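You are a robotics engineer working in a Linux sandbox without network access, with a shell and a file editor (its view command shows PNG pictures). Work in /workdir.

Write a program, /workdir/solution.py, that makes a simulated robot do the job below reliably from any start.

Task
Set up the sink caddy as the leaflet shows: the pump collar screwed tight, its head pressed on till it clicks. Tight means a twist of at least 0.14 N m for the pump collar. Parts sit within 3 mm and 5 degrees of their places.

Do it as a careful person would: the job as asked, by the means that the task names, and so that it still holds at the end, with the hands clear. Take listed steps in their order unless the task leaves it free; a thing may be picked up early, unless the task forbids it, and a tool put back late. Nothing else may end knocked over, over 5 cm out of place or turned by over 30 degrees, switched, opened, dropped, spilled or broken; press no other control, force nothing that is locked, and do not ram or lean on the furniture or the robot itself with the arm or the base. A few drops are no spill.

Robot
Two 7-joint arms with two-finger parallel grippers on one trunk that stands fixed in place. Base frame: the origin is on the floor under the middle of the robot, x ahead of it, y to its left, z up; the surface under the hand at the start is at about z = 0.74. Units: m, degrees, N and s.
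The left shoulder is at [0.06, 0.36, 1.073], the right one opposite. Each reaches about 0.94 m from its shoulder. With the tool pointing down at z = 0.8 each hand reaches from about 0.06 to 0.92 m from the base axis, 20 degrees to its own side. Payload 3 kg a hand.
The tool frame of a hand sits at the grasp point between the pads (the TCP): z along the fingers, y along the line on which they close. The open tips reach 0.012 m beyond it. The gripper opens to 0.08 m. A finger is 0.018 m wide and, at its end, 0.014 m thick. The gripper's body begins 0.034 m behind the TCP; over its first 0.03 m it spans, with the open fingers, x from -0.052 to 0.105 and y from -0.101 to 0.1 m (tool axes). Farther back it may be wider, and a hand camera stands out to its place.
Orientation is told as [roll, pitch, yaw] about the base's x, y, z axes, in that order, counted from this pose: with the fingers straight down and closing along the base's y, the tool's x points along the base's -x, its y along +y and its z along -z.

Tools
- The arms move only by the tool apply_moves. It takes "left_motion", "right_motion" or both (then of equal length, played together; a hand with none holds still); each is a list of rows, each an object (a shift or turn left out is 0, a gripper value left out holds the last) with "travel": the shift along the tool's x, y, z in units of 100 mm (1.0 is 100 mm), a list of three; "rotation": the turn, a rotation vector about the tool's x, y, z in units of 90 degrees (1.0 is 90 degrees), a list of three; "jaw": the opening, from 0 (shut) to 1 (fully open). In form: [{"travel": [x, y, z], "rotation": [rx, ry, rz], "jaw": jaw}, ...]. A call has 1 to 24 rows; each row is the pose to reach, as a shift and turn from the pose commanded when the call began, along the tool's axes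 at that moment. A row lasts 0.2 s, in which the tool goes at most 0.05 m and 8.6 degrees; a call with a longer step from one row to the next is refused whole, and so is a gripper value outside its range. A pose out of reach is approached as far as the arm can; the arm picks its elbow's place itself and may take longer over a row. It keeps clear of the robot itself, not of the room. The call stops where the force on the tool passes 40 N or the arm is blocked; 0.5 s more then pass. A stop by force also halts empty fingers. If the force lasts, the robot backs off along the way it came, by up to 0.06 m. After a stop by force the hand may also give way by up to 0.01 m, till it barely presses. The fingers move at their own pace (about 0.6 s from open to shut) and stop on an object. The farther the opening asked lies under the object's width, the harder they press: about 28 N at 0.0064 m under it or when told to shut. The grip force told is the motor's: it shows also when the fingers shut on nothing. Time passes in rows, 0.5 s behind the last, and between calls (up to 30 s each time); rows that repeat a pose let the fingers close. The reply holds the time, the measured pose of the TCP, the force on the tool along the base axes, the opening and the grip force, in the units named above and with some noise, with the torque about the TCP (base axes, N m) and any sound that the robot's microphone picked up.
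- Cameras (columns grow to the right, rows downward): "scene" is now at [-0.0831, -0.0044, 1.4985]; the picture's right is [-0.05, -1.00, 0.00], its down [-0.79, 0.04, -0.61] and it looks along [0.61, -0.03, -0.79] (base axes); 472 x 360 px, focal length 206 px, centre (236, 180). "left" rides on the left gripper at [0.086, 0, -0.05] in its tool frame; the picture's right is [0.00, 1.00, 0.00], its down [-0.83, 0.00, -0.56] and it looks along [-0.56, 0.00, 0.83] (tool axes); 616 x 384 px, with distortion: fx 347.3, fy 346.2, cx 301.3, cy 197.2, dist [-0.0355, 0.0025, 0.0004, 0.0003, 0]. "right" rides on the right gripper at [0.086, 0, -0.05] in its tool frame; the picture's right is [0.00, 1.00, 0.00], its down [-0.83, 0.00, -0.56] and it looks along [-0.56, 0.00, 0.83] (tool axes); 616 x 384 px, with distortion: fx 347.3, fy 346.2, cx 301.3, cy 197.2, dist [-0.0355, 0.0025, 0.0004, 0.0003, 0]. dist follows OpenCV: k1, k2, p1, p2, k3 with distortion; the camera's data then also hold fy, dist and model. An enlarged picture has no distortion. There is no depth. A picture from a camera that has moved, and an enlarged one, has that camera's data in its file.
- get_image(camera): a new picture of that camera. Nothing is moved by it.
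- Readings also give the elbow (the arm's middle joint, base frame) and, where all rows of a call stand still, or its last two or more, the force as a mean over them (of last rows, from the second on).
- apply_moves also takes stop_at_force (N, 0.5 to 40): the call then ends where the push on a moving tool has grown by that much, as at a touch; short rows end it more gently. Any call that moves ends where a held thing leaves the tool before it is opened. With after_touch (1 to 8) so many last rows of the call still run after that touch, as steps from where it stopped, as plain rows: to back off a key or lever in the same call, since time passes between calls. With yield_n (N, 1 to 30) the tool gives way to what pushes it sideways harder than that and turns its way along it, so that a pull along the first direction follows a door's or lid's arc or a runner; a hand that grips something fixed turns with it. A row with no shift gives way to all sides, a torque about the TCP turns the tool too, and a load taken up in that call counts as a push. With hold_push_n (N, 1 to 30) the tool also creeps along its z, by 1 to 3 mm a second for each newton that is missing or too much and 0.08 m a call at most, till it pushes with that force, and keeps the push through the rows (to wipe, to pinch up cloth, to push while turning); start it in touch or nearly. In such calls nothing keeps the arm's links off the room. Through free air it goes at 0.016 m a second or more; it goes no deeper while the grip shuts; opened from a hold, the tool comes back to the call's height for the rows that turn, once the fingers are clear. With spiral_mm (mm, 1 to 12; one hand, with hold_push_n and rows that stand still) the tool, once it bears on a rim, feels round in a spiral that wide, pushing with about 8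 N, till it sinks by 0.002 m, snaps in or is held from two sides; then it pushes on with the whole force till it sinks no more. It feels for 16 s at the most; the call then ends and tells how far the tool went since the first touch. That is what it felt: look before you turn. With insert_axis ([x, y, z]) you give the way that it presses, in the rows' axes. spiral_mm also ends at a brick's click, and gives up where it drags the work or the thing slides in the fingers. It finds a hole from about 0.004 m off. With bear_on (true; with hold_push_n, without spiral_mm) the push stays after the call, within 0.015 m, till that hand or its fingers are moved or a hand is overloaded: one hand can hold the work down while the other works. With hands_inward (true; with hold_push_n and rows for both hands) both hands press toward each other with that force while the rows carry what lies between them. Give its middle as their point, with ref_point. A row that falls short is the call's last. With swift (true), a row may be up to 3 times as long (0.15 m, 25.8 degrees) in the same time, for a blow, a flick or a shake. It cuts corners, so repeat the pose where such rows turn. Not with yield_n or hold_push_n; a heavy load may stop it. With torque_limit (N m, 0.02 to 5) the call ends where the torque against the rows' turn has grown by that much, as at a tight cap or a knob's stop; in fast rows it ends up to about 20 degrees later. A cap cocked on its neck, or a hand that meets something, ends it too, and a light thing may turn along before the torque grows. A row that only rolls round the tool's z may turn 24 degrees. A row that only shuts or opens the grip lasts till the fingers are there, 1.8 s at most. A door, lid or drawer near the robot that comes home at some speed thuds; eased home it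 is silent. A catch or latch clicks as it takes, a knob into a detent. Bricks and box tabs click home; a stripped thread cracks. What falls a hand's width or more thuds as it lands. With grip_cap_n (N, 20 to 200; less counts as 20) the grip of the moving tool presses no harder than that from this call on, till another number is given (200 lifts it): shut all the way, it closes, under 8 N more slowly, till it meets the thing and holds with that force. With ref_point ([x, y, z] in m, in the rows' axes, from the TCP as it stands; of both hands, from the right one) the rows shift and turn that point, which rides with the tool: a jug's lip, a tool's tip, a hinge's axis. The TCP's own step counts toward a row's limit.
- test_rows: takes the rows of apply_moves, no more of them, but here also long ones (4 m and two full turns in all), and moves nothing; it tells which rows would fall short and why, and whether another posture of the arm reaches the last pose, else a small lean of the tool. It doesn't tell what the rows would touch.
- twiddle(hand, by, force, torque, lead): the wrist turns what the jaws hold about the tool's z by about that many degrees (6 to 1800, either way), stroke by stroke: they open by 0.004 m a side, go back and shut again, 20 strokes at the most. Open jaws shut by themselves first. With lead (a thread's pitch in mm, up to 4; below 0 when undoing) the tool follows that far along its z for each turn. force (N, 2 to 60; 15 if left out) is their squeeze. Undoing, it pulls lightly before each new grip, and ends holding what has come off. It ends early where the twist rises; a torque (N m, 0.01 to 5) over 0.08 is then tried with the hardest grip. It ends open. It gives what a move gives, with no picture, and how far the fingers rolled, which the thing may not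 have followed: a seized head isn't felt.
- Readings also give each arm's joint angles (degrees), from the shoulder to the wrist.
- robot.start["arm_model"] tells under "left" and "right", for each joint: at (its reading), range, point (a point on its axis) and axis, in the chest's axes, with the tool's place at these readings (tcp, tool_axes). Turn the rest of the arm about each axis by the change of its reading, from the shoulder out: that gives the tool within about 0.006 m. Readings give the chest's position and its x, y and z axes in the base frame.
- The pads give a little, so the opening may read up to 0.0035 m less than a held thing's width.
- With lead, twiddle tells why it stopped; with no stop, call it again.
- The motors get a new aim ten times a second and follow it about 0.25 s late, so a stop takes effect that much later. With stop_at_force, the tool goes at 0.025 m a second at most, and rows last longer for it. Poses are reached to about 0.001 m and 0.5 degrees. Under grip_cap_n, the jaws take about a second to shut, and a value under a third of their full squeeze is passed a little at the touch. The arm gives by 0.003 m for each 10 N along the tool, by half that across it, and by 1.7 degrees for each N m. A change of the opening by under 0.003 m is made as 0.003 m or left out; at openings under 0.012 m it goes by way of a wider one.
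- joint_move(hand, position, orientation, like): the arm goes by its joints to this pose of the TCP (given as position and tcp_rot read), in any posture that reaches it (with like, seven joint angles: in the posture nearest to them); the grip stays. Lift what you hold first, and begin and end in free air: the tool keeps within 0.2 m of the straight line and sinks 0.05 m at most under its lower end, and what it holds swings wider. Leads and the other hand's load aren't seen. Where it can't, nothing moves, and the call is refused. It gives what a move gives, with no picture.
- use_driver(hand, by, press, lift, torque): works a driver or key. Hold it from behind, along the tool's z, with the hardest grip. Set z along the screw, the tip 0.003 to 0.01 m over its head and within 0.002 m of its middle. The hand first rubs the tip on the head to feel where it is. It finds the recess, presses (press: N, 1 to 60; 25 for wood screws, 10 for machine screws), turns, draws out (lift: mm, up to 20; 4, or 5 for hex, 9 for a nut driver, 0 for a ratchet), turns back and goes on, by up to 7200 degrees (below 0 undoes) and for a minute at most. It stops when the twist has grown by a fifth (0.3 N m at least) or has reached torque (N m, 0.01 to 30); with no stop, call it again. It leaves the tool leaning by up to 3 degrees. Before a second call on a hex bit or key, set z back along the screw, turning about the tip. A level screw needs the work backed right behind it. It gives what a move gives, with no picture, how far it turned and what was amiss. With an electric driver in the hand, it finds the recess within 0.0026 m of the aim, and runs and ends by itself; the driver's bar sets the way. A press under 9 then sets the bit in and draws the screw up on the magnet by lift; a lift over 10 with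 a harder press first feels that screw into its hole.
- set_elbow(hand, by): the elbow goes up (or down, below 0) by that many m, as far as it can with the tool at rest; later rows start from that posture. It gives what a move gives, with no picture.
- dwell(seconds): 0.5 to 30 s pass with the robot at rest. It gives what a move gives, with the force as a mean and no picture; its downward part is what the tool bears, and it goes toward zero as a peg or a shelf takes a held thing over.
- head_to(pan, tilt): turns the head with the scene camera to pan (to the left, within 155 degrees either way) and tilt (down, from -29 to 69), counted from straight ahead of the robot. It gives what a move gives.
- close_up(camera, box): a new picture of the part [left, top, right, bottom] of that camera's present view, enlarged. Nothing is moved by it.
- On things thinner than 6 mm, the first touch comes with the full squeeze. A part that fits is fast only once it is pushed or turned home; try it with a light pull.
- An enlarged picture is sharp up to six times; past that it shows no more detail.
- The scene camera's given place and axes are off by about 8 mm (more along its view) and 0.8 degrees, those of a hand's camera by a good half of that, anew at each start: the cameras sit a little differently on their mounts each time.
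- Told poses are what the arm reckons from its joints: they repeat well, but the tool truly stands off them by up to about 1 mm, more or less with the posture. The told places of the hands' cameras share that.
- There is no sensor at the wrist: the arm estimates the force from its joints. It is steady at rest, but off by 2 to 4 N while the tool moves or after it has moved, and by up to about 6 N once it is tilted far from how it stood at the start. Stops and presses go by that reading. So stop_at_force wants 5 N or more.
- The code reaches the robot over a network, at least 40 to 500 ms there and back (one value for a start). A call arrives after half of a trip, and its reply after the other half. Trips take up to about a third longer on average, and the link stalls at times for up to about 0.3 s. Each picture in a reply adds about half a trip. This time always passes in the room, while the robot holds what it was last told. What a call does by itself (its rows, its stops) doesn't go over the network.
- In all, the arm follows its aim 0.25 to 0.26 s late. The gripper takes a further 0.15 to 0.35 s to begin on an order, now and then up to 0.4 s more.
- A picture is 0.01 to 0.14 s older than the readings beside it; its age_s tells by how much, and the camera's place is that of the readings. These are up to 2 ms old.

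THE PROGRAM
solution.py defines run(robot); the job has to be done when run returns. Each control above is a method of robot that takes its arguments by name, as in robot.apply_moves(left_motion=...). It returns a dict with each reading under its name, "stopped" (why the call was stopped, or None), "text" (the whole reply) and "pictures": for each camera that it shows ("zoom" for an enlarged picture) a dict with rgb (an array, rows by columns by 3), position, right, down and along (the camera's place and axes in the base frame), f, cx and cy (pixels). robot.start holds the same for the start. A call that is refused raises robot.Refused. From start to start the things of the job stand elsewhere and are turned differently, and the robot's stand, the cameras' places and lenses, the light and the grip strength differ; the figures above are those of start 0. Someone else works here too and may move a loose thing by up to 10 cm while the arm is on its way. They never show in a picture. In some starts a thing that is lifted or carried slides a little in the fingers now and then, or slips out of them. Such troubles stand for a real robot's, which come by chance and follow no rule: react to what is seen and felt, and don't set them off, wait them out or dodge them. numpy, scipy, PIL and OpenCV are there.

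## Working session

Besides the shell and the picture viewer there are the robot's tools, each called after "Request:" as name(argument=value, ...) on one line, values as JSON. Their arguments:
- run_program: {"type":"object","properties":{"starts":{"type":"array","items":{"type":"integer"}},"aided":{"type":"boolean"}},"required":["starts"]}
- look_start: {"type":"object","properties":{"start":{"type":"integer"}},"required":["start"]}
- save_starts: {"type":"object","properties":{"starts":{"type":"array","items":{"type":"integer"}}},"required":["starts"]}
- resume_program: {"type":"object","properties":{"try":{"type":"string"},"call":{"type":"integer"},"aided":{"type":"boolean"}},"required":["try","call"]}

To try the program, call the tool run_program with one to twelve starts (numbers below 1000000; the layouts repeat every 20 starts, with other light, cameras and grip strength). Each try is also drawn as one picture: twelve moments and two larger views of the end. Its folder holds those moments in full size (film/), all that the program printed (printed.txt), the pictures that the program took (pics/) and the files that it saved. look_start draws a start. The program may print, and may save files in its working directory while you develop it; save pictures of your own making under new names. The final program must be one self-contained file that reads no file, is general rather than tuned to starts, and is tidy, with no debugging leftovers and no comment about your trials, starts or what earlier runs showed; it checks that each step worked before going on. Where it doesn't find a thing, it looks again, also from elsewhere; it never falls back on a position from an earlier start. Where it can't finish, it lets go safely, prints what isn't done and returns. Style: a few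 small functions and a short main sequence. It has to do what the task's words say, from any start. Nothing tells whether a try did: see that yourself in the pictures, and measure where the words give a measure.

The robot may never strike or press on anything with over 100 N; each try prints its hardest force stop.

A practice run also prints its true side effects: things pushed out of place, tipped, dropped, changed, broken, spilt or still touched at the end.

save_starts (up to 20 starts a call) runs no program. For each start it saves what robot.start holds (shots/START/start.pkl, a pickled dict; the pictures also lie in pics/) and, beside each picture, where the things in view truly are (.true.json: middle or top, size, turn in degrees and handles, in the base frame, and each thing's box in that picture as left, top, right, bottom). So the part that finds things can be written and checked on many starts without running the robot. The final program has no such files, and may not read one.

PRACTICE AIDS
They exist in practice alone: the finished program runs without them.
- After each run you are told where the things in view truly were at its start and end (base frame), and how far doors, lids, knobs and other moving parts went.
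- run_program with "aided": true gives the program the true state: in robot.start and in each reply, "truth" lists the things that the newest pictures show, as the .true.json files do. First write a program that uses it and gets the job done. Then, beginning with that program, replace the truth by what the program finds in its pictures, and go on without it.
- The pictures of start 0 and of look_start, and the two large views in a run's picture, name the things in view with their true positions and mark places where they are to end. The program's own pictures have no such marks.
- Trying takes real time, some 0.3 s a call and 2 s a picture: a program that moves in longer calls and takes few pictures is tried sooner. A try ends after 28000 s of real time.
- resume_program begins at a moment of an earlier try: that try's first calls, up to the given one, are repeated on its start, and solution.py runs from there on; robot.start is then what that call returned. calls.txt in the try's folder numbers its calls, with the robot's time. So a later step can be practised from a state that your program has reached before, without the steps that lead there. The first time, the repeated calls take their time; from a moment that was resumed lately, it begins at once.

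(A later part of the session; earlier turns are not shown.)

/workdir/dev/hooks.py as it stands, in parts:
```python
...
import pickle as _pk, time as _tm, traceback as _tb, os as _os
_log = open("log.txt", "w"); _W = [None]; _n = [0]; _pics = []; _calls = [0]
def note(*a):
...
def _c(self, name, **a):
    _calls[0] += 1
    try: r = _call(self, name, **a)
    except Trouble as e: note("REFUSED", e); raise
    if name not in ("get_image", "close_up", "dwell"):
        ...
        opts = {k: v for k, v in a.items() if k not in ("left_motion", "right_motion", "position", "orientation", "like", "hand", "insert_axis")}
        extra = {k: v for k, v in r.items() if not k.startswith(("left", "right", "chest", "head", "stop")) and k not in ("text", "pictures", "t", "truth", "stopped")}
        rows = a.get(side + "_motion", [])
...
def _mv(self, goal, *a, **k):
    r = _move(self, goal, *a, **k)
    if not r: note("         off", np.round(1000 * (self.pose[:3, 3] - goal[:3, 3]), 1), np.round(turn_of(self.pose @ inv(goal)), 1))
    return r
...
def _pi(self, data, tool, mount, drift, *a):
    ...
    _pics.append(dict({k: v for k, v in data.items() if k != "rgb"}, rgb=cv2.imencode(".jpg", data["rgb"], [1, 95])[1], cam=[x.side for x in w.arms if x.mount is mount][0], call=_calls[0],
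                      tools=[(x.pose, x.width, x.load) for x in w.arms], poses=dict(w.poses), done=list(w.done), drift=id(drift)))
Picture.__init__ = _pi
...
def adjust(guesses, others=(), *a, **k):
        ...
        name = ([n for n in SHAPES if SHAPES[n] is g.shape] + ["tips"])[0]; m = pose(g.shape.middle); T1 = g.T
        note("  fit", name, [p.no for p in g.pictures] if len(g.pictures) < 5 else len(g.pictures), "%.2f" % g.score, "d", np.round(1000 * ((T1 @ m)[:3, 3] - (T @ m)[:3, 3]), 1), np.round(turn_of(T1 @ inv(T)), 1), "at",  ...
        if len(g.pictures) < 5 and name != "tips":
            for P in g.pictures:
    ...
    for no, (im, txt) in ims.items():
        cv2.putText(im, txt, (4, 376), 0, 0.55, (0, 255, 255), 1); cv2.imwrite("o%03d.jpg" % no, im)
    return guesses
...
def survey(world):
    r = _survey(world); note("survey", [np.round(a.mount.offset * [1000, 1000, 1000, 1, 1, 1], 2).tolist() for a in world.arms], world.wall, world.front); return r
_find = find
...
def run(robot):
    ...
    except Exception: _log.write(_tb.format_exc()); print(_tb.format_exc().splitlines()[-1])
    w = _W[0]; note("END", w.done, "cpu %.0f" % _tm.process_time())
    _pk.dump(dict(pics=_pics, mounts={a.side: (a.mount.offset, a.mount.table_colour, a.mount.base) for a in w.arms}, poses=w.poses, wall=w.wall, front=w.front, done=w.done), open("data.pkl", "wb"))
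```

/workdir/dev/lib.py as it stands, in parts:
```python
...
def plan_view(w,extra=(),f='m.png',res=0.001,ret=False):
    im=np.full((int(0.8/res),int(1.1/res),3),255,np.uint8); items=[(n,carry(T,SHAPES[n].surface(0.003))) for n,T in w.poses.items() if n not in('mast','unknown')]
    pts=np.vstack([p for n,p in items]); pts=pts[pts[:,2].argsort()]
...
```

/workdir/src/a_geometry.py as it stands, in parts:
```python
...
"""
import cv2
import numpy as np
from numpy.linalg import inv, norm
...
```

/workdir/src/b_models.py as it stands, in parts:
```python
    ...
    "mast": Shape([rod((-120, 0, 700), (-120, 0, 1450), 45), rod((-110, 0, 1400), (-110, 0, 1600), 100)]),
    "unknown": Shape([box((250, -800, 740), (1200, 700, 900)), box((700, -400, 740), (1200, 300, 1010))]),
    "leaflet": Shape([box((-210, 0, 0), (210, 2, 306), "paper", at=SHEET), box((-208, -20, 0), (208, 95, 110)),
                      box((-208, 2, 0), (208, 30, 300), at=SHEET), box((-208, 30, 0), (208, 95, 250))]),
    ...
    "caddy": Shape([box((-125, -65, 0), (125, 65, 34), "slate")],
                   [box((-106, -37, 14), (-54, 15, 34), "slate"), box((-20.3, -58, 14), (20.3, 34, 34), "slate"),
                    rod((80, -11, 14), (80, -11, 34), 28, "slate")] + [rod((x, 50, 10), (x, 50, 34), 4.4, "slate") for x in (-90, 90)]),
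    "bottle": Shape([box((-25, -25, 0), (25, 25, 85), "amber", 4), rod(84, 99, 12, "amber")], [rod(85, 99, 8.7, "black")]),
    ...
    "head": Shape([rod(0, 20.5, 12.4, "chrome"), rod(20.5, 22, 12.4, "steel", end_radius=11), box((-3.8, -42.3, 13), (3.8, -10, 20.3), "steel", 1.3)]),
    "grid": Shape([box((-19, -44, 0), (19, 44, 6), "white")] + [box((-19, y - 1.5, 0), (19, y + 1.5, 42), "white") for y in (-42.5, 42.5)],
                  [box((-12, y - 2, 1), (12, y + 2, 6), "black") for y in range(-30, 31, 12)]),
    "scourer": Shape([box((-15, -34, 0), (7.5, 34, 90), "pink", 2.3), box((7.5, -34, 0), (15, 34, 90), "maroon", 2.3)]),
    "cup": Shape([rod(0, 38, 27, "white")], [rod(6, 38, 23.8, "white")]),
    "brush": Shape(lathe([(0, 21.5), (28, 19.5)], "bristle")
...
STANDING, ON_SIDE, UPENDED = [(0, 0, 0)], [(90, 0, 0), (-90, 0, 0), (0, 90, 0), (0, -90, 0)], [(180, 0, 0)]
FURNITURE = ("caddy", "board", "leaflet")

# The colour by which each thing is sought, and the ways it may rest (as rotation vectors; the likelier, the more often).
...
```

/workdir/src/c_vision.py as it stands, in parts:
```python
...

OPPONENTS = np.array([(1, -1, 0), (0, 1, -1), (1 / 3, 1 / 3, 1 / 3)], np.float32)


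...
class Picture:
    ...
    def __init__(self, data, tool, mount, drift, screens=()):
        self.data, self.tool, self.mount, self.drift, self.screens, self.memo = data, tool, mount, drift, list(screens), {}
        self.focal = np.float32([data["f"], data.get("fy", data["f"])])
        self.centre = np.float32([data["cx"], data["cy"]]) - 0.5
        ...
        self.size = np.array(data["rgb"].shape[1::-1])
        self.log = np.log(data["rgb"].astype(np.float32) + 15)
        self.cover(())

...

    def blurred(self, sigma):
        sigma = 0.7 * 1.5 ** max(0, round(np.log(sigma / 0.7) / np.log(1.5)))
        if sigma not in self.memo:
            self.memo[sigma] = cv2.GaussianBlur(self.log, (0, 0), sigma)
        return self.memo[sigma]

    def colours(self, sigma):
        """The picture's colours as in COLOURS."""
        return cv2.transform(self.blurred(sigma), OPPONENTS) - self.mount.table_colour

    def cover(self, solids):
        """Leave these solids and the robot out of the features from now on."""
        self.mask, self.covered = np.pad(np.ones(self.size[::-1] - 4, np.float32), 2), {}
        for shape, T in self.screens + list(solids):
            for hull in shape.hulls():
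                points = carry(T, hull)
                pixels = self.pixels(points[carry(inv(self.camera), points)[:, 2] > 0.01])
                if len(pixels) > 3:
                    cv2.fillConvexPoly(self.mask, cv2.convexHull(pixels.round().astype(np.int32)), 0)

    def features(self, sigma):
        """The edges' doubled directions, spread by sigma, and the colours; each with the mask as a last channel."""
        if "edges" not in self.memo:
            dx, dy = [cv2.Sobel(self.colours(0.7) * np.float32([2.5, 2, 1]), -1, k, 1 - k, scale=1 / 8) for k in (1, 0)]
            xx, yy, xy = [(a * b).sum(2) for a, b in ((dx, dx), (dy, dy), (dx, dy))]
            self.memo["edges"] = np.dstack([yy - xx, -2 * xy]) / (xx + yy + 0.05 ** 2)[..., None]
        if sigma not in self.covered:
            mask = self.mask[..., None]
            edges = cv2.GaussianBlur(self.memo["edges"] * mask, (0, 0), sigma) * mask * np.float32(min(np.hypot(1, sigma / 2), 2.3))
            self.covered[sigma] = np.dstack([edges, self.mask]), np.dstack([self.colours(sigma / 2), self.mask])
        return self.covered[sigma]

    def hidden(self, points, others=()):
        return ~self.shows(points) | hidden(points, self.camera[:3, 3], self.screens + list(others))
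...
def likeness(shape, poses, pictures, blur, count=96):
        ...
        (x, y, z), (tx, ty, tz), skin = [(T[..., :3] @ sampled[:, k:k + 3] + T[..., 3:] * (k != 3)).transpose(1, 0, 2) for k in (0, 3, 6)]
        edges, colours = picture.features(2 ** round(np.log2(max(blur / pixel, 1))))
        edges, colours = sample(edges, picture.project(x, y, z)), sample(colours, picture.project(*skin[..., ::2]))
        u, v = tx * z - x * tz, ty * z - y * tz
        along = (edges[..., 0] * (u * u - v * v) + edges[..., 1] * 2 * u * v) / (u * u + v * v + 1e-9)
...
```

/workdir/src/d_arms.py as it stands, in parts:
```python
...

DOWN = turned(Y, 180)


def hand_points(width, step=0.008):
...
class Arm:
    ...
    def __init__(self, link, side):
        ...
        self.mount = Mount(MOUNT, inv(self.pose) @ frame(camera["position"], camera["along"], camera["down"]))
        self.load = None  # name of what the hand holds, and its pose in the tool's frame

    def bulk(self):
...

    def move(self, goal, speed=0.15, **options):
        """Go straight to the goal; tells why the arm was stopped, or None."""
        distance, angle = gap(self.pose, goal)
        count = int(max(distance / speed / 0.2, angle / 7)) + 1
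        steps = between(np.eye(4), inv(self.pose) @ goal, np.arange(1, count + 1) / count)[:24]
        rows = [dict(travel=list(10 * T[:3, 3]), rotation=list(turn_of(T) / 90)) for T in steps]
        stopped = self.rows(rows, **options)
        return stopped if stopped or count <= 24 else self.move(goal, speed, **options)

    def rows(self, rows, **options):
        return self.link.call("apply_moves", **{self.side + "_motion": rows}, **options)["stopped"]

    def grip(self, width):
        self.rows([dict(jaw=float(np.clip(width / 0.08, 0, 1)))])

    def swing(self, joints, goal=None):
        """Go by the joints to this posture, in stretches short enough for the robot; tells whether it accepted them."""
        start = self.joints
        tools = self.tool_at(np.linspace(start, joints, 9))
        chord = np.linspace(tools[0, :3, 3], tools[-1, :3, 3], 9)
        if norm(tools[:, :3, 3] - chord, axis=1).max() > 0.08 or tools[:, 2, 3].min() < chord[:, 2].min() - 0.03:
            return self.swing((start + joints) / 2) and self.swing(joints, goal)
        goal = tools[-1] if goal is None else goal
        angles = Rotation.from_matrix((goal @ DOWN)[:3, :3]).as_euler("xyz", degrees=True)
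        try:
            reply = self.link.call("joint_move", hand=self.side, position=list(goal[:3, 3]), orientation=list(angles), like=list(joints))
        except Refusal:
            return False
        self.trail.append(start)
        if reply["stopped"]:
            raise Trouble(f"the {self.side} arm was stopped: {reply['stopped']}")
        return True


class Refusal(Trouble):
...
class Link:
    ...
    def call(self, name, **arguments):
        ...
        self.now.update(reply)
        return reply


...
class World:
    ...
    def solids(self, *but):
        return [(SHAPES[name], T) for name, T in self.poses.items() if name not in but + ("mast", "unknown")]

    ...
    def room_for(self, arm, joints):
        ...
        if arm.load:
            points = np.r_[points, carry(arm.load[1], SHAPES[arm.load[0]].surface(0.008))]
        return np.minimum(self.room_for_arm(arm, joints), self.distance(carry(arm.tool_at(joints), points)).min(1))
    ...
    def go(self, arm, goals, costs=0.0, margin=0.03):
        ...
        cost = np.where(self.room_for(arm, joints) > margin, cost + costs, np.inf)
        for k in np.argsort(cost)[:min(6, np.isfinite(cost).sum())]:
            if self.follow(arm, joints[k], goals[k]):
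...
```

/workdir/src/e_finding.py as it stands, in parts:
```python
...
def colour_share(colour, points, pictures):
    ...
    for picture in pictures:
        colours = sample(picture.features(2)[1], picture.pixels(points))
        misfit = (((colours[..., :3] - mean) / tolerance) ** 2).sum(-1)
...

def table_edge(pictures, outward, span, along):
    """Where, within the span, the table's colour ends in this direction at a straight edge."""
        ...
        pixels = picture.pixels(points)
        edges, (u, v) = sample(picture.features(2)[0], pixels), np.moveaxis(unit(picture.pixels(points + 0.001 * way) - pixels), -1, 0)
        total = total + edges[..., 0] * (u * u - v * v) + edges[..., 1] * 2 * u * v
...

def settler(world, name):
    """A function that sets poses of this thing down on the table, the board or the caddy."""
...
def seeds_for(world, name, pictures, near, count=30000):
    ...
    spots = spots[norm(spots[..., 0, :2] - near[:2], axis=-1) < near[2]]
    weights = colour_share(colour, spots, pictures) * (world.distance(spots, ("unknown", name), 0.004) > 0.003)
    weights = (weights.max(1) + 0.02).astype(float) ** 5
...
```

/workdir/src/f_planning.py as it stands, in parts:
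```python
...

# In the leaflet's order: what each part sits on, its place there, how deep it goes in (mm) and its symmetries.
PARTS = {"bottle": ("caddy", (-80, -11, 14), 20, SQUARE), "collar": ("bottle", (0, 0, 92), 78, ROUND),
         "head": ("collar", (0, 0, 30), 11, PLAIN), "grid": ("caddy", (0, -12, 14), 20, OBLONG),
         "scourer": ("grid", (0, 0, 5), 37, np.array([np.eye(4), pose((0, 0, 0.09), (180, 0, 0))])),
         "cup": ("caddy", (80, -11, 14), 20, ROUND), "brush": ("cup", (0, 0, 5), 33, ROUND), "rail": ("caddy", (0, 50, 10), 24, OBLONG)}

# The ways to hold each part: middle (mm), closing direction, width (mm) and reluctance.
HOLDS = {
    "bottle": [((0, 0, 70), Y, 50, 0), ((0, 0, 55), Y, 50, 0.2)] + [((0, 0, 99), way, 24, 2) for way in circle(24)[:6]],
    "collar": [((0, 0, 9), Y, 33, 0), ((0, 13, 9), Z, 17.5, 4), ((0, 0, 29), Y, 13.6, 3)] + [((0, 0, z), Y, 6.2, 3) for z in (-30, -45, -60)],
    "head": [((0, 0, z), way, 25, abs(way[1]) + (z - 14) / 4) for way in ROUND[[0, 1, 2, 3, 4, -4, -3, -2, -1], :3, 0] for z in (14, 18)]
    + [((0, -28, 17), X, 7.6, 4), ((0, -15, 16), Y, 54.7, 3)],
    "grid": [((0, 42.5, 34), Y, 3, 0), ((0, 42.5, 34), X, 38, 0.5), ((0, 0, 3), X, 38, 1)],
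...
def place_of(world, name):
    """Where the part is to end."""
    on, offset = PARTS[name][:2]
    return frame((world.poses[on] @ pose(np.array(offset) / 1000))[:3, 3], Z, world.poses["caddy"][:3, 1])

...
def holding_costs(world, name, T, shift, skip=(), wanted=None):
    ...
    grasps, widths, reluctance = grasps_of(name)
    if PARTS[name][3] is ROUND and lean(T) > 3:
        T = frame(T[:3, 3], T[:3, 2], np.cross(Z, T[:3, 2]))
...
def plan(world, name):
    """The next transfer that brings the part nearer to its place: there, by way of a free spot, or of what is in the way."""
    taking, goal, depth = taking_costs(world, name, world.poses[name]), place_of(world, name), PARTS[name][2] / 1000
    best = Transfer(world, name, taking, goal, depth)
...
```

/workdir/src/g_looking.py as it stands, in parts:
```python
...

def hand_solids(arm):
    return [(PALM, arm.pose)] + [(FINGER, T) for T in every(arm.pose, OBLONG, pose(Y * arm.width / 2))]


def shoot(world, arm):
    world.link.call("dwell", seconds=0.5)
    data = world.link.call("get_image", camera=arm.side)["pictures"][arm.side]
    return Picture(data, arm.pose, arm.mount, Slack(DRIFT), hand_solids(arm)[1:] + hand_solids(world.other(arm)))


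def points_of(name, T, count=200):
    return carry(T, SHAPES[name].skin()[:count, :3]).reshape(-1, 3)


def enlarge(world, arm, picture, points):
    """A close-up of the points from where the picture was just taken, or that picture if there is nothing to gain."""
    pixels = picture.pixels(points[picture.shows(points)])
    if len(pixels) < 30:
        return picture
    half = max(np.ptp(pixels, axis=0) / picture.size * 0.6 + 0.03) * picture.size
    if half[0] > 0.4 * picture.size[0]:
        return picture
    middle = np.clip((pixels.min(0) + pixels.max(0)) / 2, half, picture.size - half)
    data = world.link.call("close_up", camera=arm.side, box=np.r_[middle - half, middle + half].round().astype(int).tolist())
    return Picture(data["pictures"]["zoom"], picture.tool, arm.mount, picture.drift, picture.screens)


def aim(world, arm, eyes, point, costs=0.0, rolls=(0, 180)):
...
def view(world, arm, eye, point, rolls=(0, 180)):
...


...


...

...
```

```bash
cd /workdir && rm -rf bak/src2 && cp -r src bak/src2 && python3 - <<'E'
import re
def sub(f,a,b,n=1):
    s=open(f).read(); assert a in s,(f,a); open(f,'w').write(s.replace(a,b) if n==0 else s.replace(a,b,n))
f='src/b_models.py'
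sub(f,'''    "unknown": Shape([box((250, -800, 740), (1200, 700, 900)), box((700, -400, 740), (1200, 300, 1010))]),
''','''    "unseen low": Shape([box((250, -800, 740), (1200, 700, 890))]),
    "unseen high": Shape([box((700, -400, 740), (1200, 300, 1010))]),
''')
sub(f,'box((-20.3, -58, 14), (20.3, 34, 34), "slate")','box((-20.3, -56.3, 14), (20.3, 34.3, 34), "slate")')
sub(f,'(x, 50, 34), 4.4,','(x, 50, 34), 4.55,')
sub(f,'box((-19, -44, 0), (19, 44, 6), "white")','box((-19, -44, 0), (19, 44, 5), "white")')
sub(f,'(12, y + 2, 6), "black")','(12, y + 2, 5), "black")')
sub(f,'[rod(6, 38, 23.8, "white")]','[rod(5, 38, 23.8, "white")]')
f='src/c_vision.py'
sub(f,'''OPPONENTS = np.array([(1, -1, 0), (0, 1, -1), (1 / 3, 1 / 3, 1 / 3)], np.float32)
''','''LOGARITHMS = np.log(np.arange(256, dtype=np.float32) + 15)
OPPONENTS = np.array([(1, -1, 0), (0, 1, -1), (1 / 3, 1 / 3, 1 / 3)], np.float32)
''')
sub(f,'''        self.data, self.tool, self.mount, self.drift, self.screens, self.memo = data, tool, mount, drift, list(screens), {}
''','''        self.data, self.tool, self.mount, self.drift, self.screens = data, tool, mount, drift, list(screens)
''')
sub(f,'''        self.log = np.log(data["rgb"].astype(np.float32) + 15)
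''','')
s=open(f).read(); a=s.index('    def blurred(self'); b=s.index('    def hidden(self')
s=s[:a]+'''    def blurred(self, sigma):
        return cv2.GaussianBlur(cv2.LUT(self.data["rgb"], LOGARITHMS), (0, 0), max(sigma, 0.7))

    def colours(self, sigma):
        """The picture's colours as in COLOURS."""
        return cv2.transform(self.blurred(sigma), OPPONENTS) - self.mount.table_colour

    def edges(self, sigma):
        """The doubled directions of the edges, spread by sigma."""
        dx, dy = [cv2.Sobel(self.colours(0.7) * np.float32([2.5, 2, 1]), -1, k, 1 - k, scale=1 / 8) for k in (1, 0)]
        xx, yy, xy = [(a * b).sum(2) for a, b in ((dx, dx), (dy, dy), (dx, dy))]
        edges = np.dstack([yy - xx, -2 * xy]) * (self.mask / (xx + yy + 0.05 ** 2))[..., None]
        return cv2.GaussianBlur(edges, (0, 0), sigma) * self.mask[..., None] * np.float32(min(np.hypot(1, sigma / 2), 2.3))

    def cover(self, solids):
        """Leave these solids and the robot out of the features from now on."""
        self.mask, self.layers = np.pad(np.ones(self.size[::-1] - 4, np.uint8), 2), {}
        for shape, T in self.screens + list(solids):
            for hull in shape.hulls():
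                points = carry(T, hull)
                pixels = self.pixels(points[carry(inv(self.camera), points)[:, 2] > 0.01])
                if len(pixels) > 3:
                    cv2.fillConvexPoly(self.mask, cv2.convexHull(pixels.round().astype(np.int32)), 0)

    def features(self, kind, step, pixels):
        """The "edges" or "colours" at these pixels, blurred by step pixels, with the mask as a last channel."""
        if (kind, step) not in self.layers:
            layer = np.dstack([self.edges(step) if kind == "edges" else self.colours(step / 2), self.mask])
            self.layers[kind, step] = np.ascontiguousarray(layer[::step, ::step])
        return sample(self.layers[kind, step], pixels / np.float32(step))

'''+s[b:]
open(f,'w').write(s)
sub(f,'''        edges, colours = picture.features(2 ** round(np.log2(max(blur / pixel, 1))))
        edges, colours = sample(edges, picture.project(x, y, z)), sample(colours, picture.project(*skin[..., ::2]))
''','''        step = 2 ** round(np.log2(max(blur / pixel, 1)))
        edges = picture.features("edges", step, picture.project(x, y, z))
        colours = picture.features("colours", step, picture.project(*skin[..., ::2]))
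''')
f='src/d_arms.py'
sub(f,'''        self.load = None  # name of what the hand holds, and its pose in the tool's frame
''','''        self.aim = self.pose    # the commanded pose, from which rows count
        self.load = None        # name of what the hand holds, and its pose in the tool's frame
''')
s=open(f).read(); a=s.index('    def move(self'); b=s.index('    def grip(self')
s=s[:a]+'''    def move(self, goal, speed=0.15, **options):
        """Go straight to the goal; tells why the arm was stopped, or None."""
        distance, angle = gap(self.aim, goal)
        count = int(max(distance / speed / 0.2, angle / 7)) + 1
        steps = between(np.eye(4), inv(self.aim) @ goal, np.arange(1, count + 1) / count)[:24]
        self.aim = self.aim @ steps[-1]
        stopped = self.rows([dict(travel=list(10 * T[:3, 3]), rotation=list(turn_of(T) / 90)) for T in steps], **options)
        return stopped if stopped or count <= 24 else self.move(goal, speed, **options)

    def rows(self, rows, **options):
        return self.call("apply_moves", **{self.side + "_motion": rows}, **options)

    def call(self, name, **arguments):
        """Make a call that moves this arm; tells why it was stopped, or None."""
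        stopped = self.link.call(name, **arguments)["stopped"]
        if stopped or sum(gap(self.aim, self.pose) / np.array((0.002, 2))) > 1:
            self.aim = self.pose
        if self.load and self.width < 0.001:
            name, self.load = self.load[0], None
            raise Trouble(f"the {name} slipped out of the fingers")
        return stopped

'''+s[b:]
open(f,'w').write(s)
sub(f,'''        try:
            reply = self.link.call("joint_move", hand=self.side, position=list(goal[:3, 3]), orientation=list(angles), like=list(joints))
        except Refusal:
            return False
        self.trail.append(start)
        if reply["stopped"]:
            raise Trouble(f"the {self.side} arm was stopped: {reply['stopped']}")
        return True
''','''        before, self.aim = self.aim, goal
        try:
            stopped = self.call("joint_move", hand=self.side, position=list(goal[:3, 3]), orientation=list(angles), like=list(joints))
        except Refusal:
            self.aim = before
            return False
        self.trail.append(start)
        if stopped:
            raise Trouble(f"the {self.side} arm was {stopped}")
        return True
''')
sub(f,'''if name not in but + ("mast", "unknown")]''','''if name in SOUGHT and name not in but]''')
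f='src/e_finding.py'
sub(f,'colours = sample(picture.features(2)[1], picture.pixels(points))','colours = picture.features("colours", 2, picture.pixels(points))')
sub(f,'sample(picture.features(2)[0], pixels)','picture.features("edges", 2, pixels)')
sub(f,'("unknown", name)','UNSEEN + (name,)',0)
sub('src/b_models.py','FURNITURE = ("caddy", "board", "leaflet")\n','FURNITURE, UNSEEN = ("caddy", "board", "leaflet"), ("unseen low", "unseen high")\n')
E
sed -i "s/not in('mast','unknown')/in SOUGHT/" dev/lib.py; cat dev/t22.py; cat dev/t10.py; cat dev/t11.py; grep -A3 "PLAN head" runs/012_start0/log.txt | head -1;  awk '/short head/{f=1} f' runs/012_start0/log.txt | head -8 | cut -c1-250
```

```text
from t11 import *
for i in range(20):
    Ps,tr,_=cached(i); set_table(Ps); W=[P for P in Ps if P.tag=='wide']; W=W[:5]+W[12:]; b=tr['caddy parts board']['centre']
    f=table_edge(W,-X,(0.15,0.55),(-0.5,0.5)); e=table_edge(W,Y,(0.47,0.8),(0.4,0.9))
    print(i,np.array([f.min()-b[0],f.max()-b[0],e.min()-b[1],e.max()-b[1]]).round(3),end='; ')
from ref import *
from fake import Fake
for i in eval(sys.argv[1]):
    Ps,tr,C=cached(i); R=refs(i); set_table(Ps); W=[P for P in Ps if P.tag=='wide']; W=W[:2]+W[5:7]+W[8:12] if len(W)==15 else W
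    w=World(Fake(i)); w.poses.update({k:R[k] for k in FURNITURE+('rail',)}); e=table_edge(W,Y,(0.47,0.8),(0.4,0.9)); w.wall=e.min()+0.005
    f=table_edge(W,X,(0.15,0.42),(-0.5,0.5))
    w.front=f.min()-0.005; txt=[]; t=time.time()
    for n in sys.argv[2].split(','):
        T,s=find(w,n,W); e=err(n,T,R[n]); w.poses[n]=T
        txt.append('%s %.2f/%.2f %.0f,%.0f%s'%(n[:3],s,likeness(SHAPES[n],R[n][None],W,0.001)[0],*e,' !!! '+str(T[:3,3].round(2))+' %.0f'%lean(T) if e[0]>6 or e[1]>15 else ''))
    print(i,'|'.join(txt),'%.0fs'%(time.time()-t),flush=True)
from ref import *
from fake import Fake
def mkworld(i):
    R=refs(i); w=World(Fake(i)); w.poses.update(R); w.wall=R['board'][1,3]+(0.395 if i in(1,14,17) else 0.412); w.front=R['board'][0,3]-0.2
    for a,p in zip(w.arms,[(0.3,0.38,1.18),(0.3,-0.5,1.15)]):
        q,c=w.postures(a,pose(p)@DOWN); w.link.now[a.side+'_joint angles']=q[0]
    return w
if __name__=='__main__':
  for i in eval(sys.argv[1]):
    w=mkworld(i); txt=[]; t=time.time()
    for n in PARTS:
        T=w.poses.pop(n); G=place_of(w,n)
        a=holding_costs(w,n,T,way_out(w,n,T)); b=holding_costs(w,n,G,Z*(PARTS[n][2]+15)/1000,wanted=np.isfinite(a[0]).any((0,1)))
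        tr=Transfer(w,n,a,b); w.poses[n]=G
        txt.append('%s %s%.1f %.0f/%.0f'%(n[:3],tr.arm.side[0],tr.cost,180-lean(tr.take),180-lean(tr.put)) if np.isfinite(tr.cost) else '%s --(%.1f)'%(n[:3].upper(),a[0].min()))
    print(i,'|'.join(txt),'%.0fs'%(time.time()-t),flush=True)
 417.5 #219 PLAN head right cost 3.8 w 25 tilt 26/45 final 1s
 471.5 #269 short head 0.0022
 474.5 #270     apply r 12  {'hold_push_n': 28} p [0.5567, -0.125, 0.8904] F [-1.4, -4.2, 27.3] w 0.0 21.6  
 478.5 #274     apply r 1 jaw  p [0.5568, -0.1252, 0.8907] F [-0.7, -0.9, -3.5] w 0.038 0.0  
 480.1 #275     apply r 5   p [0.5858, -0.1507, 0.9335] F [-1.1, -0.9, -5.8] w 0.038 0.1  
 480.1 #275          off [-3.5, 1.6, -13.0] [-0.1, -0.1, -0.0]
 482.7 #281   fit head [92, 93, 94, 95] 0.26 d [1.6, -1.7, -1.2] [-0.1, 3.1, 0.3] at [0.5401, -0.1242, 0.8801] lean 2.9
 482.7 #281   fit caddy [92, 93, 94, 95] 0.73 d [0.0, 0.0, -0.0] [-0.0, -0.0, 0.0] at [0.5683, -0.1987, 0.7568] lean 0.1
 482.7 #281 rel head [-77.0, -7.0, 128.8] [-2.9, 0.4, -0.2]
```

```bash
cd /workdir && python3 - <<'E'
def sub(f,a,b,n=1):
    s=open(f).read(); assert a in s,(f,a); open(f,'w').write(s.replace(a,b) if n==0 else s.replace(a,b,n))
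def cut(f,a,b,new):
    s=open(f).read(); i=s.index(a); j=s.index(b,i) if b else len(s); open(f,'w').write(s[:i]+new+s[j:])
sub('src/a_geometry.py','import cv2\n','from collections import namedtuple\n\nimport cv2\n')
f='src/d_arms.py'
sub(f,'DOWN = turned(Y, 180)\n','DOWN = turned(Y, 180)\nLoad = namedtuple("Load", "name T width")     # what a hand holds, its pose in the tool\'s frame, its width there\n')
sub(f,"        self.load = None        # name of what the hand holds, and its pose in the tool's frame\n","        self.load = None\n")
sub(f,'name, self.load = self.load[0], None','name, self.load = self.load.name, None')
sub(f,'carry(arm.load[1], SHAPES[arm.load[0]].surface(0.008))','carry(arm.load.T, SHAPES[arm.load.name].surface(0.008))')
sub(f,'[:min(6, np.isfinite(cost).sum())]','[:min(12, np.isfinite(cost).sum())]')
f='src/e_finding.py'
cut(f,'def table_edge','def settler','''def table_edge(pictures, outward, span, along, by_colour):
    """Where, within the span, the table ends in this direction at a straight edge."""
    offsets, slopes, steps = np.arange(*span, 0.002), np.linspace(-0.09, 0.09, 19), np.arange(*along, 0.01)
    way, places = X + Y - np.abs(outward), offsets[:, None, None] + slopes[:, None] * (steps - steps.mean())
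    points, total = places[..., None] * np.abs(outward) + steps[:, None] * way + TABLE_Z * Z, 0
    for picture in pictures:
        pixels = picture.pixels(points)
        edges, (u, v) = picture.features("edges", 2, pixels), np.moveaxis(unit(picture.pixels(points + 0.001 * way) - pixels), -1, 0)
        total = total + edges[..., 0] * (u * u - v * v) + edges[..., 1] * 2 * u * v
    if by_colour:
        inside, outside = [colour_share("table", points + step * outward, pictures) for step in (-0.02, 0.02)]
        total = total * (inside - outside + 0.1)
    return places[np.unravel_index(total.sum(-1).argmax(), places.shape[:2])]


''')
f='src/g_looking.py'
cut(f,'def hand_solids','def aim(','''def hand_solids(arm):
    return [(PALM, arm.pose)] + [(FINGER, T) for T in every(arm.pose, OBLONG, pose(Y * arm.width / 2))]


def points_of(name, T, count=200):
    return carry(T, SHAPES[name].skin()[:count, :3]).reshape(-1, 3)


def look(world, arm, *clusters):
    """A picture from the hand's camera, and close-ups of those clusters of points that are small in it."""
    world.link.call("dwell", seconds=0.5)
    data = world.link.call("get_image", camera=arm.side)["pictures"][arm.side]
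    wide = Picture(data, arm.pose, arm.mount, Slack(DRIFT), hand_solids(arm)[1:] + hand_solids(world.other(arm)))
    pictures = [wide]
    for points in clusters:
        pixels = wide.pixels(points[wide.shows(points)])
        half = max(np.ptp(pixels, axis=0) / wide.size * 0.6 + 0.04) * wide.size if 3 * len(pixels) > len(points) else wide.size
        if half[0] < 0.4 * wide.size[0]:
            middle = np.clip((pixels.min(0) + pixels.max(0)) / 2, half, wide.size - half)
            data = world.link.call("close_up", camera=arm.side, box=np.r_[middle - half, middle + half].round().astype(int).tolist())
            pictures.append(Picture(data["pictures"]["zoom"], wide.tool, arm.mount, wide.drift, wide.screens))
    return pictures


''')
sub(f,'    return shoot(world, arm)\n','    return look(world, arm)[0]\n')
cut(f,'def watch(','def eye_of','''def watch(world, arm, points, screens, across=(), slant=45):
    """Aim at the points from where most of them are seen, at about this slant and across the lines of sight given."""
    middle = (points.min(0) + points.max(0)) / 2
    ways = np.concatenate([np.cos(up) * circle(16) + np.sin(up) * Z for up in np.radians([20, 35, 50, 70])])
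    eyes = middle + ways * (0.24 + norm(np.ptp(points, axis=0)) / 4)
    costs = np.abs(np.degrees(np.arcsin(ways[:, 2])) - slant) / 60 + RANDOM.uniform(0, 0.3, len(ways))
    costs += [4 * hidden(points, eye, screens + hand_solids(world.other(arm))).mean() for eye in eyes]
    for eye in across:
        costs += 1.5 * (ways @ unit(eye - middle)) ** 4
    aim(world, arm, np.r_[eyes, eyes + 0.12 * ways], middle, np.r_[costs, costs + 0.5])


''')
cut(f,'def survey(',None,'''def overview(world):
    """Pictures of the table from above."""
    pictures = []
    for arm, spots in zip(world.arms, (((0.27, 0.26), (0.08, 0.28), (0.08, 0.5), (0.27, 0.48)), ((0.27, 0.73), (0.08, 0.7)))):
        pictures += [view(world, arm, (world.front + x, world.wall - y, 1.16), (world.front + 0.2, world.wall - y, TABLE_Z)) for x, y in spots]
        park(world, arm)
    return pictures


def survey(world):
    """Find everything on the table."""
    left, right = world.arms
    world.poses.update(dict.fromkeys(UNSEEN, np.eye(4)))
    pictures = [view(world, arm, (0.55, y, 1.22), (0.58, y, TABLE_Z), (180,)) for arm, y in ((right, -0.22), (left, 0.25))]
    for picture in pictures:
        seat_camera(picture)
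    park(world, left)
    ahead = [view(world, right, (0.45, -0.1, 1.22), (0.88, -0.05, 0.83), (0,))]
    pictures += calibrate(world, pictures)
    world.front = table_edge(pictures, -X, (0.15, 0.55), (-0.5, 0.5), True).min() - 0.005
    world.wall = table_edge(pictures, Y, (0.47, 0.8), (0.4, 0.9), False).min() + 0.005
    pictures += overview(world)
    for name, views, near in (("board", pictures, (0.55, 0.2, 0.4)), ("leaflet", pictures[:2] + 3 * ahead, (0.85, 0, 0.35))):
        world.poses[name] = refine(world, name, find(world, name, views, near)[0], views)[0]
    for name in UNSEEN:
        del world.poses[name]
    world.poses["rail"] = refine(world, "rail", world.poses["board"] @ pose((-0.08, 0.07, 0.012)), pictures)[0]
    for name in ("scourer", "bottle", "cup", "grid", "brush", "collar", "head"):
        T, score = find(world, name, pictures, (0.55, 0.15, 0.5))
        world.poses[name] = refine(world, name, T, pictures)[0]
    return pictures
''')

f='src/f_planning.py'
cut(f,'# In the leaflet','# The ways to hold','''# In the leaflet's order: what each part sits on, its place there, how deep it goes in (mm) and its symmetries.
Part = namedtuple("Part", "host place depth turns")
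PARTS = {"bottle": Part("caddy", (-80, -11, 14), 20, SQUARE),
         "collar": Part("bottle", (0, 0, 93), 77, ROUND),
         "head": Part("collar", (0, 0, 33), 8, PLAIN),
         "grid": Part("caddy", (0, -11, 14), 20, OBLONG),
         "scourer": Part("caddy", (0, -11, 19), 37, np.array([np.eye(4), pose((0, 0, 0.09), (180, 0, 0))])),
         "cup": Part("caddy", (80, -11, 14), 20, ROUND),
         "brush": Part("caddy", (80, -11, 19), 33, ROUND),
         "rail": Part("caddy", (0, 50, 10), 24, OBLONG)}

''')
sub(f,'PARTS[name][3]','PARTS[name].turns',0); sub(f,'PARTS[name][2]','PARTS[name].depth',0)
sub(f,'''    on, offset = PARTS[name][:2]
    return frame((world.poses[on] @ pose(np.array(offset) / 1000))[:3, 3], Z, world.poses["caddy"][:3, 1])''','''    part = PARTS[name]
    return frame(carry(world.poses[part.host], np.array(part.place) / 1000)[0], Z, world.poses["caddy"][:3, 1])''')
E
cat > src/h_actions.py <<'E'


# ------------------------------------------------------------------ taking and putting

def go_above(world, arm, joints, tool):
    if not world.follow(arm, arm.solve(tool, joints)[0][0], tool):
        raise Trouble(f"no way for the {arm.side} arm")


def take(world, job):
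    """Look at the part from close by, grip it and lift it."""
    arm, name, planned = job.arm, job.name, world.poses[job.name]
    arm.grip(job.width + SPARE)
    go_above(world, arm, job.take_joints, job.take @ pose(-HOVER * Z))
    pictures = look(world, arm, points_of(name, planned))
    T, score = fit(SHAPES[name], planned, pictures[-1:], world.solids(name), 0.003, (0.003, 0.003, 0.0005, 2, 2, 4), free=())
    if score < 0.35:
        raise Trouble(f"the {name} is not where it was")
    world.poses[name], tool = T, T @ inv(planned) @ job.take
    shift = way_out(world, name, T)
    if arm.move(tool @ pose(-0.05 * Z), 0.08) or arm.move(tool, stop_at_force=8):
        arm.move(tool @ pose(-HOVER * Z))
        raise Trouble(f"the hand met something on its way to the {name}")
    arm.grip(0)
    if not (0.002 if name == "scourer" else max(job.width - 0.005, 0.001)) < arm.width < job.width + 0.005:
        arm.grip(job.width + SPARE)
        arm.move(tool @ pose(-HOVER * Z), 0.08)
        raise Trouble(f"the fingers did not get the {name}")
    arm.load = Load(name, inv(arm.pose) @ world.poses.pop(name), job.width)
    if arm.move(pose(shift) @ arm.aim, 0.08):
        raise Trouble(f"the {name} did not come along")


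def weigh_up(world, arm, pictures, hosts=()):
    """Measure, in the same pictures, how the part sits in the hand and where the things stand that are to take it."""
    for picture in pictures:
        picture.drift.spread = np.array(FIXED) if picture.mount is arm.mount else 1.5 * np.array(DRIFT)
    guesses = [Guess(SHAPES[host], world.poses[host], pictures, (0.0015, 0.0015, 0.001) + (0.1 if host == "caddy" else 1,) * 2 + (0.5,))
               for host in hosts]
    part = Guess(SHAPES[arm.load.name], arm.pose @ arm.load.T, pictures, (0.004, 0.0005, 0.004, 2, 8, 2), arm.pose)
    adjust(guesses + [part], world.solids(*hosts), 0.004)
    for host, guess in zip(hosts, guesses):
        move_with(world, host, guess.T)
    arm.load = arm.load._replace(T=inv(arm.pose) @ part.T)


def move_with(world, name, T):
    """Note a thing's new pose, and take along what has been put in or on it."""
    change = T @ inv(world.poses[name])
    world.poses[name] = T
    for part in world.done:
        if PARTS[part].host == name:
            move_with(world, part, change @ world.poses[part])


def tool_for(arm, goal):
    """The tool pose that brings what the hand holds to the goal with the least turning."""
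    name, held, _ = arm.load
    if PARTS[name].turns is ROUND:
        return frame(goal[:3, 3], goal[:3, 2], (arm.pose @ held)[:3, 1]) @ inv(held)
    tools = every(goal, PARTS[name].turns, inv(held))
    return tools[gap(arm.pose, tools)[1].argmin()]


def lower(arm, tool, force=6):
    """Go down to the tool pose and a little past it, till something bears; tells how far above it the hand stopped."""
    top = arm.aim[2, 3] - tool[2, 3]
    for height, speed in ((max(top - 0.007, 0.006), 0.008), (0.006, 0.02), (-0.004, 0.008)):
        if height < arm.aim[2, 3] - tool[2, 3] - 0.001 and arm.move(pose(height * Z) @ tool, speed, stop_at_force=force):
            break
    return arm.pose[2, 3] - tool[2, 3]


def let_go(world, arm):
    (name, held, width), arm.load = arm.load, None
    world.poses[name] = arm.pose @ held
    arm.grip(width + SPARE)
    arm.move(arm.aim @ pose(-HOVER * Z), 0.08)


def line_up(world, arm, height, views):
    """Measure from so many sides, bring the part to this height over its place and tell the tool's pose at the place."""
    name, watcher = arm.load.name, world.other(arm)
    skin = SHAPES[name].skin()[:, :3]
    foot = skin[skin[:, 2] < SHAPES[name].low[2] + 0.012][:60]
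    ends = [carry(pose(np.outer((height - 0.008, height), Z)) @ place_of(world, name), end).reshape(-1, 3)
            for end in ([foot[foot[:, 0] < 0], foot[foot[:, 0] > 0]] if name == "rail" else [foot])]
    whole, eyes = points_of(name, arm.pose @ arm.load.T), [eye_of(arm)]
    clusters = ends if name == "rail" else [np.vstack([whole, *ends])]
    pictures = look(world, arm, *clusters)
    for _ in range(views):
        watch(world, watcher, np.vstack([whole[:25], *ends]), world.solids(), eyes, 25)
        pictures += look(world, watcher, *clusters)
        eyes.append(eye_of(watcher))
    weigh_up(world, arm, pictures, list(dict.fromkeys(["caddy", PARTS[name].host])))
    tool = tool_for(arm, place_of(world, name))
    goal = pose(height * Z) @ tool
    arm.swing(arm.solve(goal, arm.joints)[0][0], goal)
    return tool
E
cat > /tmp/rail_main.py <<'E'


def feet(world, arm):
    return 1000 * (carry(inv(world.poses["caddy"]) @ arm.pose @ arm.load.T, np.array([(-0.09, 0, 0), (0.09, 0, 0)])) ** 1)


def run(robot):
    world = World(robot)
    survey(world)
    job = plan(world, "rail"); arm = job.arm
    take(world, job)
    go_above(world, arm, job.put_joints, pose(job.rise + 0.01 * Z) @ job.put)
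    tool = line_up(world, arm, 0.028, 1)
    for k in range(3):
        tool = line_up(world, arm, 0.028, 2)
        for j in range(3):
            note("FEET", np.round(feet(world, arm), 1))
            short = lower(arm, tool)
            note("short", short, np.round(feet(world, arm), 1))
            if k == 0 and j == 0: look(world, world.other(arm))
            if short < 0.02 and j == 0: note("harder", lower(arm, tool, 15))
            arm.move(pose(0.028 * Z) @ tool, 0.03)
            arm.swing(arm.joints, pose(0.028 * Z) @ tool)
            if short > 0.02: break
    note("short", lower(arm, line_up(world, arm, 0.028, 2)))
    let_go(world, arm)
    look(world, world.other(arm))
E
python3 - <<'E'
f='/workdir/dev/hooks.py'; s=open(f).read()
s=s.replace('''    _calls[0] += 1
''','''    _calls[0] += 1
    if not _truth: _truth.update({t["name"]: t for t in self.now.get("truth", [])})
''').replace('_calls = [0]','_calls = [0]; _truth = {}')
s=s.replace('''and k not in ("text", "pictures", "t", "truth", "stopped")}''','''and k not in ("text", "pictures", "t", "truth", "stopped") or "went since" in k}''')
s=s.replace('''    return r
Link.call''','''    for t in r.get("truth", []): _truth.setdefault(t["name"], t)
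    return r
Link.call''')
s=s.replace('''    if not r: note("         off", np.round(1000 * (self.pose[:3, 3] - goal[:3, 3]), 1), np.round(turn_of(self.pose @ inv(goal)), 1))''','''    if not r and gap(self.pose, goal)[0] > 0.0012: note("         off", np.round(1000 * (self.pose[:3, 3] - goal[:3, 3]), 1), np.round(turn_of(self.pose @ inv(goal)), 1))''')
s=s.replace('tools=[(x.pose, x.width, x.load) for x in w.arms]','tools=[(x.pose, x.width, x.load and tuple(x.load)) for x in w.arms], joints=[x.joints for x in w.arms]')
s=s.replace('done=w.done), open','done=w.done, truth=_truth, start={k: v for k, v in robot.start.items() if k != "pictures"}), open')
s=s.replace('if len(g.pictures) < 5 and name != "tips"','if len(g.pictures) < 10 and name != "tips" and _n[0]').replace('len(g.pictures) < 5 else','len(g.pictures) < 3 else').replace('[p.no for p in g.pictures] if len(g.pictures) < 3 else len(g.pictures)','"%d-%d" % (g.pictures[0].no, g.pictures[-1].no)')
s=s.replace('r = _survey(world); note','r = _survey(world); _n[0] = 1; note')
s=s.replace('"cpu %.0f" % _tm.process_time())','"cpu %.0f" % _tm.process_time(), "MB", __import__("resource").getrusage(0).ru_maxrss // 1024)')
s=s.replace('cv2.imwrite("o%03d.jpg" % no, im)','cv2.imwrite("o%03d.jpg" % no, im, [1, 85])')
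open(f,'w').write(s)
E
./build.sh /tmp/rail_main.py; cat dev/fake.py | head -30; df -h /workdir | tail -1; du -sh runs
```

```text
import pickle, numpy as np
class Fake:
    class Refused(Exception): pass
    def __init__(s,i): s.start=pickle.load(open(f'/workdir/shots/{i}/start.pkl','rb'))
/dev/vda        252G  2.7G   79G   4% /
1.2G	runs
```

Request:
run_program(starts=[20,22,28,32], aided=true)

```text
start 20: the program ran to its end; ended at 339 s after 188 calls; force stops 0; side effects: none; picture: runs/014_start20/film.png
truly, at the start (base frame, m): sink caddy middle [0.568, -0.198, 0.757], turned -83.0 degrees; cloth rail middle [0.605, 0.23, 0.822], turned 0.0 degrees; drip grid middle [0.387, 0.215, 0.761], turned -160.0 degrees; pink scourer middle [0.505, 0.245, 0.797], turned -90.0 degrees; brush cup middle [0.418, 0.068, 0.759], turned 46.0 degrees; palm brush middle [0.654, 0.26, 0.778], turned -122.0 degrees; amber bottle middle [0.515, 0.048, 0.801], turned 81.0 degrees; pump collar middle [0.705, 0.05, 0.756], turned 158.0 degrees; pump head middle [0.46, -0.071, 0.752], turned -1.0 degrees; caddy parts board middle [0.535, 0.15, 0.789], turned -90.0 degrees
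truly, at the end (base frame, m): sink caddy middle [0.568, -0.198, 0.757], turned -83.0 degrees; cloth rail middle [0.621, -0.192, 0.824], turned 7.0 degrees; drip grid middle [0.387, 0.215, 0.761], turned -160.0 degrees; pink scourer middle [0.505, 0.245, 0.797], turned -90.0 degrees; brush cup middle [0.418, 0.068, 0.759], turned 46.0 degrees; palm brush middle [0.654, 0.26, 0.778], turned -122.0 degrees; amber bottle middle [0.515, 0.048, 0.801], turned 81.0 degrees; pump collar middle [0.705, 0.05, 0.756], turned 158.0 degrees; pump head middle [0.46, -0.071, 0.752], turned -1.0 degrees; caddy leaflet middle [0.842, -0.09, 0.873], turned -83.0 degrees; caddy parts board middle [0.535, 0.15, 0.789], turned -90.0 degrees

start 22: the program ran to its end; ended at 343 s after 185 calls; force stops 0; side effects: none; picture: runs/014_start22/film.png
truly, at the start (base frame, m): sink caddy middle [0.579, -0.226, 0.757], turned -100.0 degrees; cloth rail middle [0.655, 0.23, 0.822], turned 0.0 degrees; drip grid middle [0.498, 0.317, 0.773], turned -107.0 degrees; pink scourer middle [0.555, 0.245, 0.797], turned -90.0 degrees; brush cup middle [0.567, 0.098, 0.771], turned 34.0 degrees; palm brush middle [0.714, -0.1, 0.778], turned 101.0 degrees; amber bottle middle [0.45, 0.026, 0.789], turned 55.0 degrees; pump collar middle [0.753, 0.229, 0.756], turned -130.0 degrees; pump head middle [0.455, 0.149, 0.751], turned -92.0 degrees; caddy parts board middle [0.585, 0.15, 0.789], turned -90.0 degrees; caddy leaflet middle [0.89, -0.079, 0.873], turned -88.0 degrees
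truly, at the end (base frame, m): sink caddy middle [0.579, -0.226, 0.757], turned -100.0 degrees; cloth rail middle [0.628, -0.234, 0.824], turned -10.0 degrees; drip grid middle [0.498, 0.317, 0.773], turned -107.0 degrees; pink scourer middle [0.555, 0.245, 0.797], turned -90.0 degrees; brush cup middle [0.567, 0.098, 0.771], turned 34.0 degrees; palm brush middle [0.714, -0.1, 0.778], turned 101.0 degrees; amber bottle middle [0.45, 0.026, 0.789], turned 55.0 degrees; pump collar middle [0.753, 0.229, 0.756], turned -130.0 degrees; pump head middle [0.455, 0.149, 0.751], turned -92.0 degrees; caddy leaflet middle [0.89, -0.079, 0.873], turned -88.0 degrees; blue towel middle [1.037, -0.49, 0.76], its own corners [[1.106, -0.58, 0.741], [1.053, -0.485, 0.741], [0.997, -0.333, 0.741], [1.125, -0.461, 0.742]], 26% lying open; caddy parts board middle [0.585, 0.15, 0.789], turned -90.0 degrees

start 28: the program ran to its end; ended at 304 s after 174 calls; force stops 0; side effects: none; picture: runs/014_start28/film.png
truly, at the start (base frame, m): sink caddy middle [0.52, -0.232, 0.757], turned -81.0 degrees; cloth rail middle [0.555, 0.23, 0.822], turned 0.0 degrees; drip grid middle [0.364, 0.359, 0.768], turned -106.0 degrees; pink scourer middle [0.455, 0.245, 0.797], turned -90.0 degrees; brush cup middle [0.473, 0.379, 0.759], turned -82.0 degrees; palm brush middle [0.613, 0.277, 0.778], turned -107.0 degrees; amber bottle middle [0.512, 0.038, 0.801], turned -126.0 degrees; pump collar middle [0.631, 0.061, 0.755], turned -36.0 degrees; pump head middle [0.621, -0.063, 0.751], turned 72.0 degrees; caddy leaflet middle [0.795, -0.094, 0.873], turned -87.0 degrees; caddy parts board middle [0.485, 0.15, 0.789], turned -90.0 degrees
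truly, at the end (base frame, m): sink caddy middle [0.52, -0.232, 0.757], turned -81.0 degrees; cloth rail middle [0.569, -0.225, 0.824], turned 9.0 degrees; drip grid middle [0.364, 0.359, 0.768], turned -106.0 degrees; pink scourer middle [0.455, 0.245, 0.797], turned -90.0 degrees; brush cup middle [0.473, 0.379, 0.759], turned -82.0 degrees; palm brush middle [0.613, 0.277, 0.778], turned -107.0 degrees; amber bottle middle [0.512, 0.038, 0.801], turned -126.0 degrees; pump collar middle [0.631, 0.061, 0.755], turned -36.0 degrees; pump head middle [0.621, -0.063, 0.751], turned 72.0 degrees; caddy leaflet middle [0.795, -0.094, 0.873], turned -87.0 degrees; caddy parts board middle [0.485, 0.15, 0.789], turned -90.0 degrees

start 32: the program ran to its end; ended at 320 s after 189 calls; force stops 0; side effects: none; picture: runs/014_start32/film.png
truly, at the start (base frame, m): sink caddy middle [0.582, -0.224, 0.757], turned -95.0 degrees; cloth rail middle [0.655, 0.23, 0.822], turned 0.0 degrees; drip grid middle [0.529, 0.088, 0.773], turned 178.0 degrees; pink scourer middle [0.555, 0.245, 0.797], turned -90.0 degrees; brush cup middle [0.451, 0.067, 0.759], turned 118.0 degrees; palm brush middle [0.544, 0.393, 0.778], turned 89.0 degrees; amber bottle middle [0.725, 0.243, 0.789], turned 18.0 degrees; pump collar middle [0.515, 0.29, 0.767], turned -105.0 degrees; pump head middle [0.69, 0.077, 0.751], turned -124.0 degrees; caddy parts board middle [0.585, 0.15, 0.789], turned -90.0 degrees; caddy leaflet middle [0.892, -0.08, 0.873], turned -85.0 degrees
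truly, at the end (base frame, m): sink caddy middle [0.582, -0.224, 0.757], turned -95.0 degrees; cloth rail middle [0.634, -0.228, 0.824], turned -5.0 degrees; drip grid middle [0.529, 0.088, 0.773], turned 178.0 degrees; pink scourer middle [0.555, 0.245, 0.797], turned -90.0 degrees; brush cup middle [0.451, 0.067, 0.759], turned 118.0 degrees; palm brush middle [0.544, 0.393, 0.778], turned 89.0 degrees; amber bottle middle [0.725, 0.243, 0.789], turned 18.0 degrees; pump collar middle [0.515, 0.29, 0.767], turned -105.0 degrees; pump head middle [0.69, 0.077, 0.751], turned -124.0 degrees; caddy leaflet middle [0.892, -0.08, 0.873], turned -85.0 degrees; blue towel middle [1.037, -0.49, 0.76], its own corners [[1.106, -0.58, 0.741], [1.053, -0.485, 0.741], [0.997, -0.333, 0.741], [1.125, -0.461, 0.742]], 26% lying open; caddy parts board middle [0.585, 0.15, 0.789], turned -90.0 degrees
```

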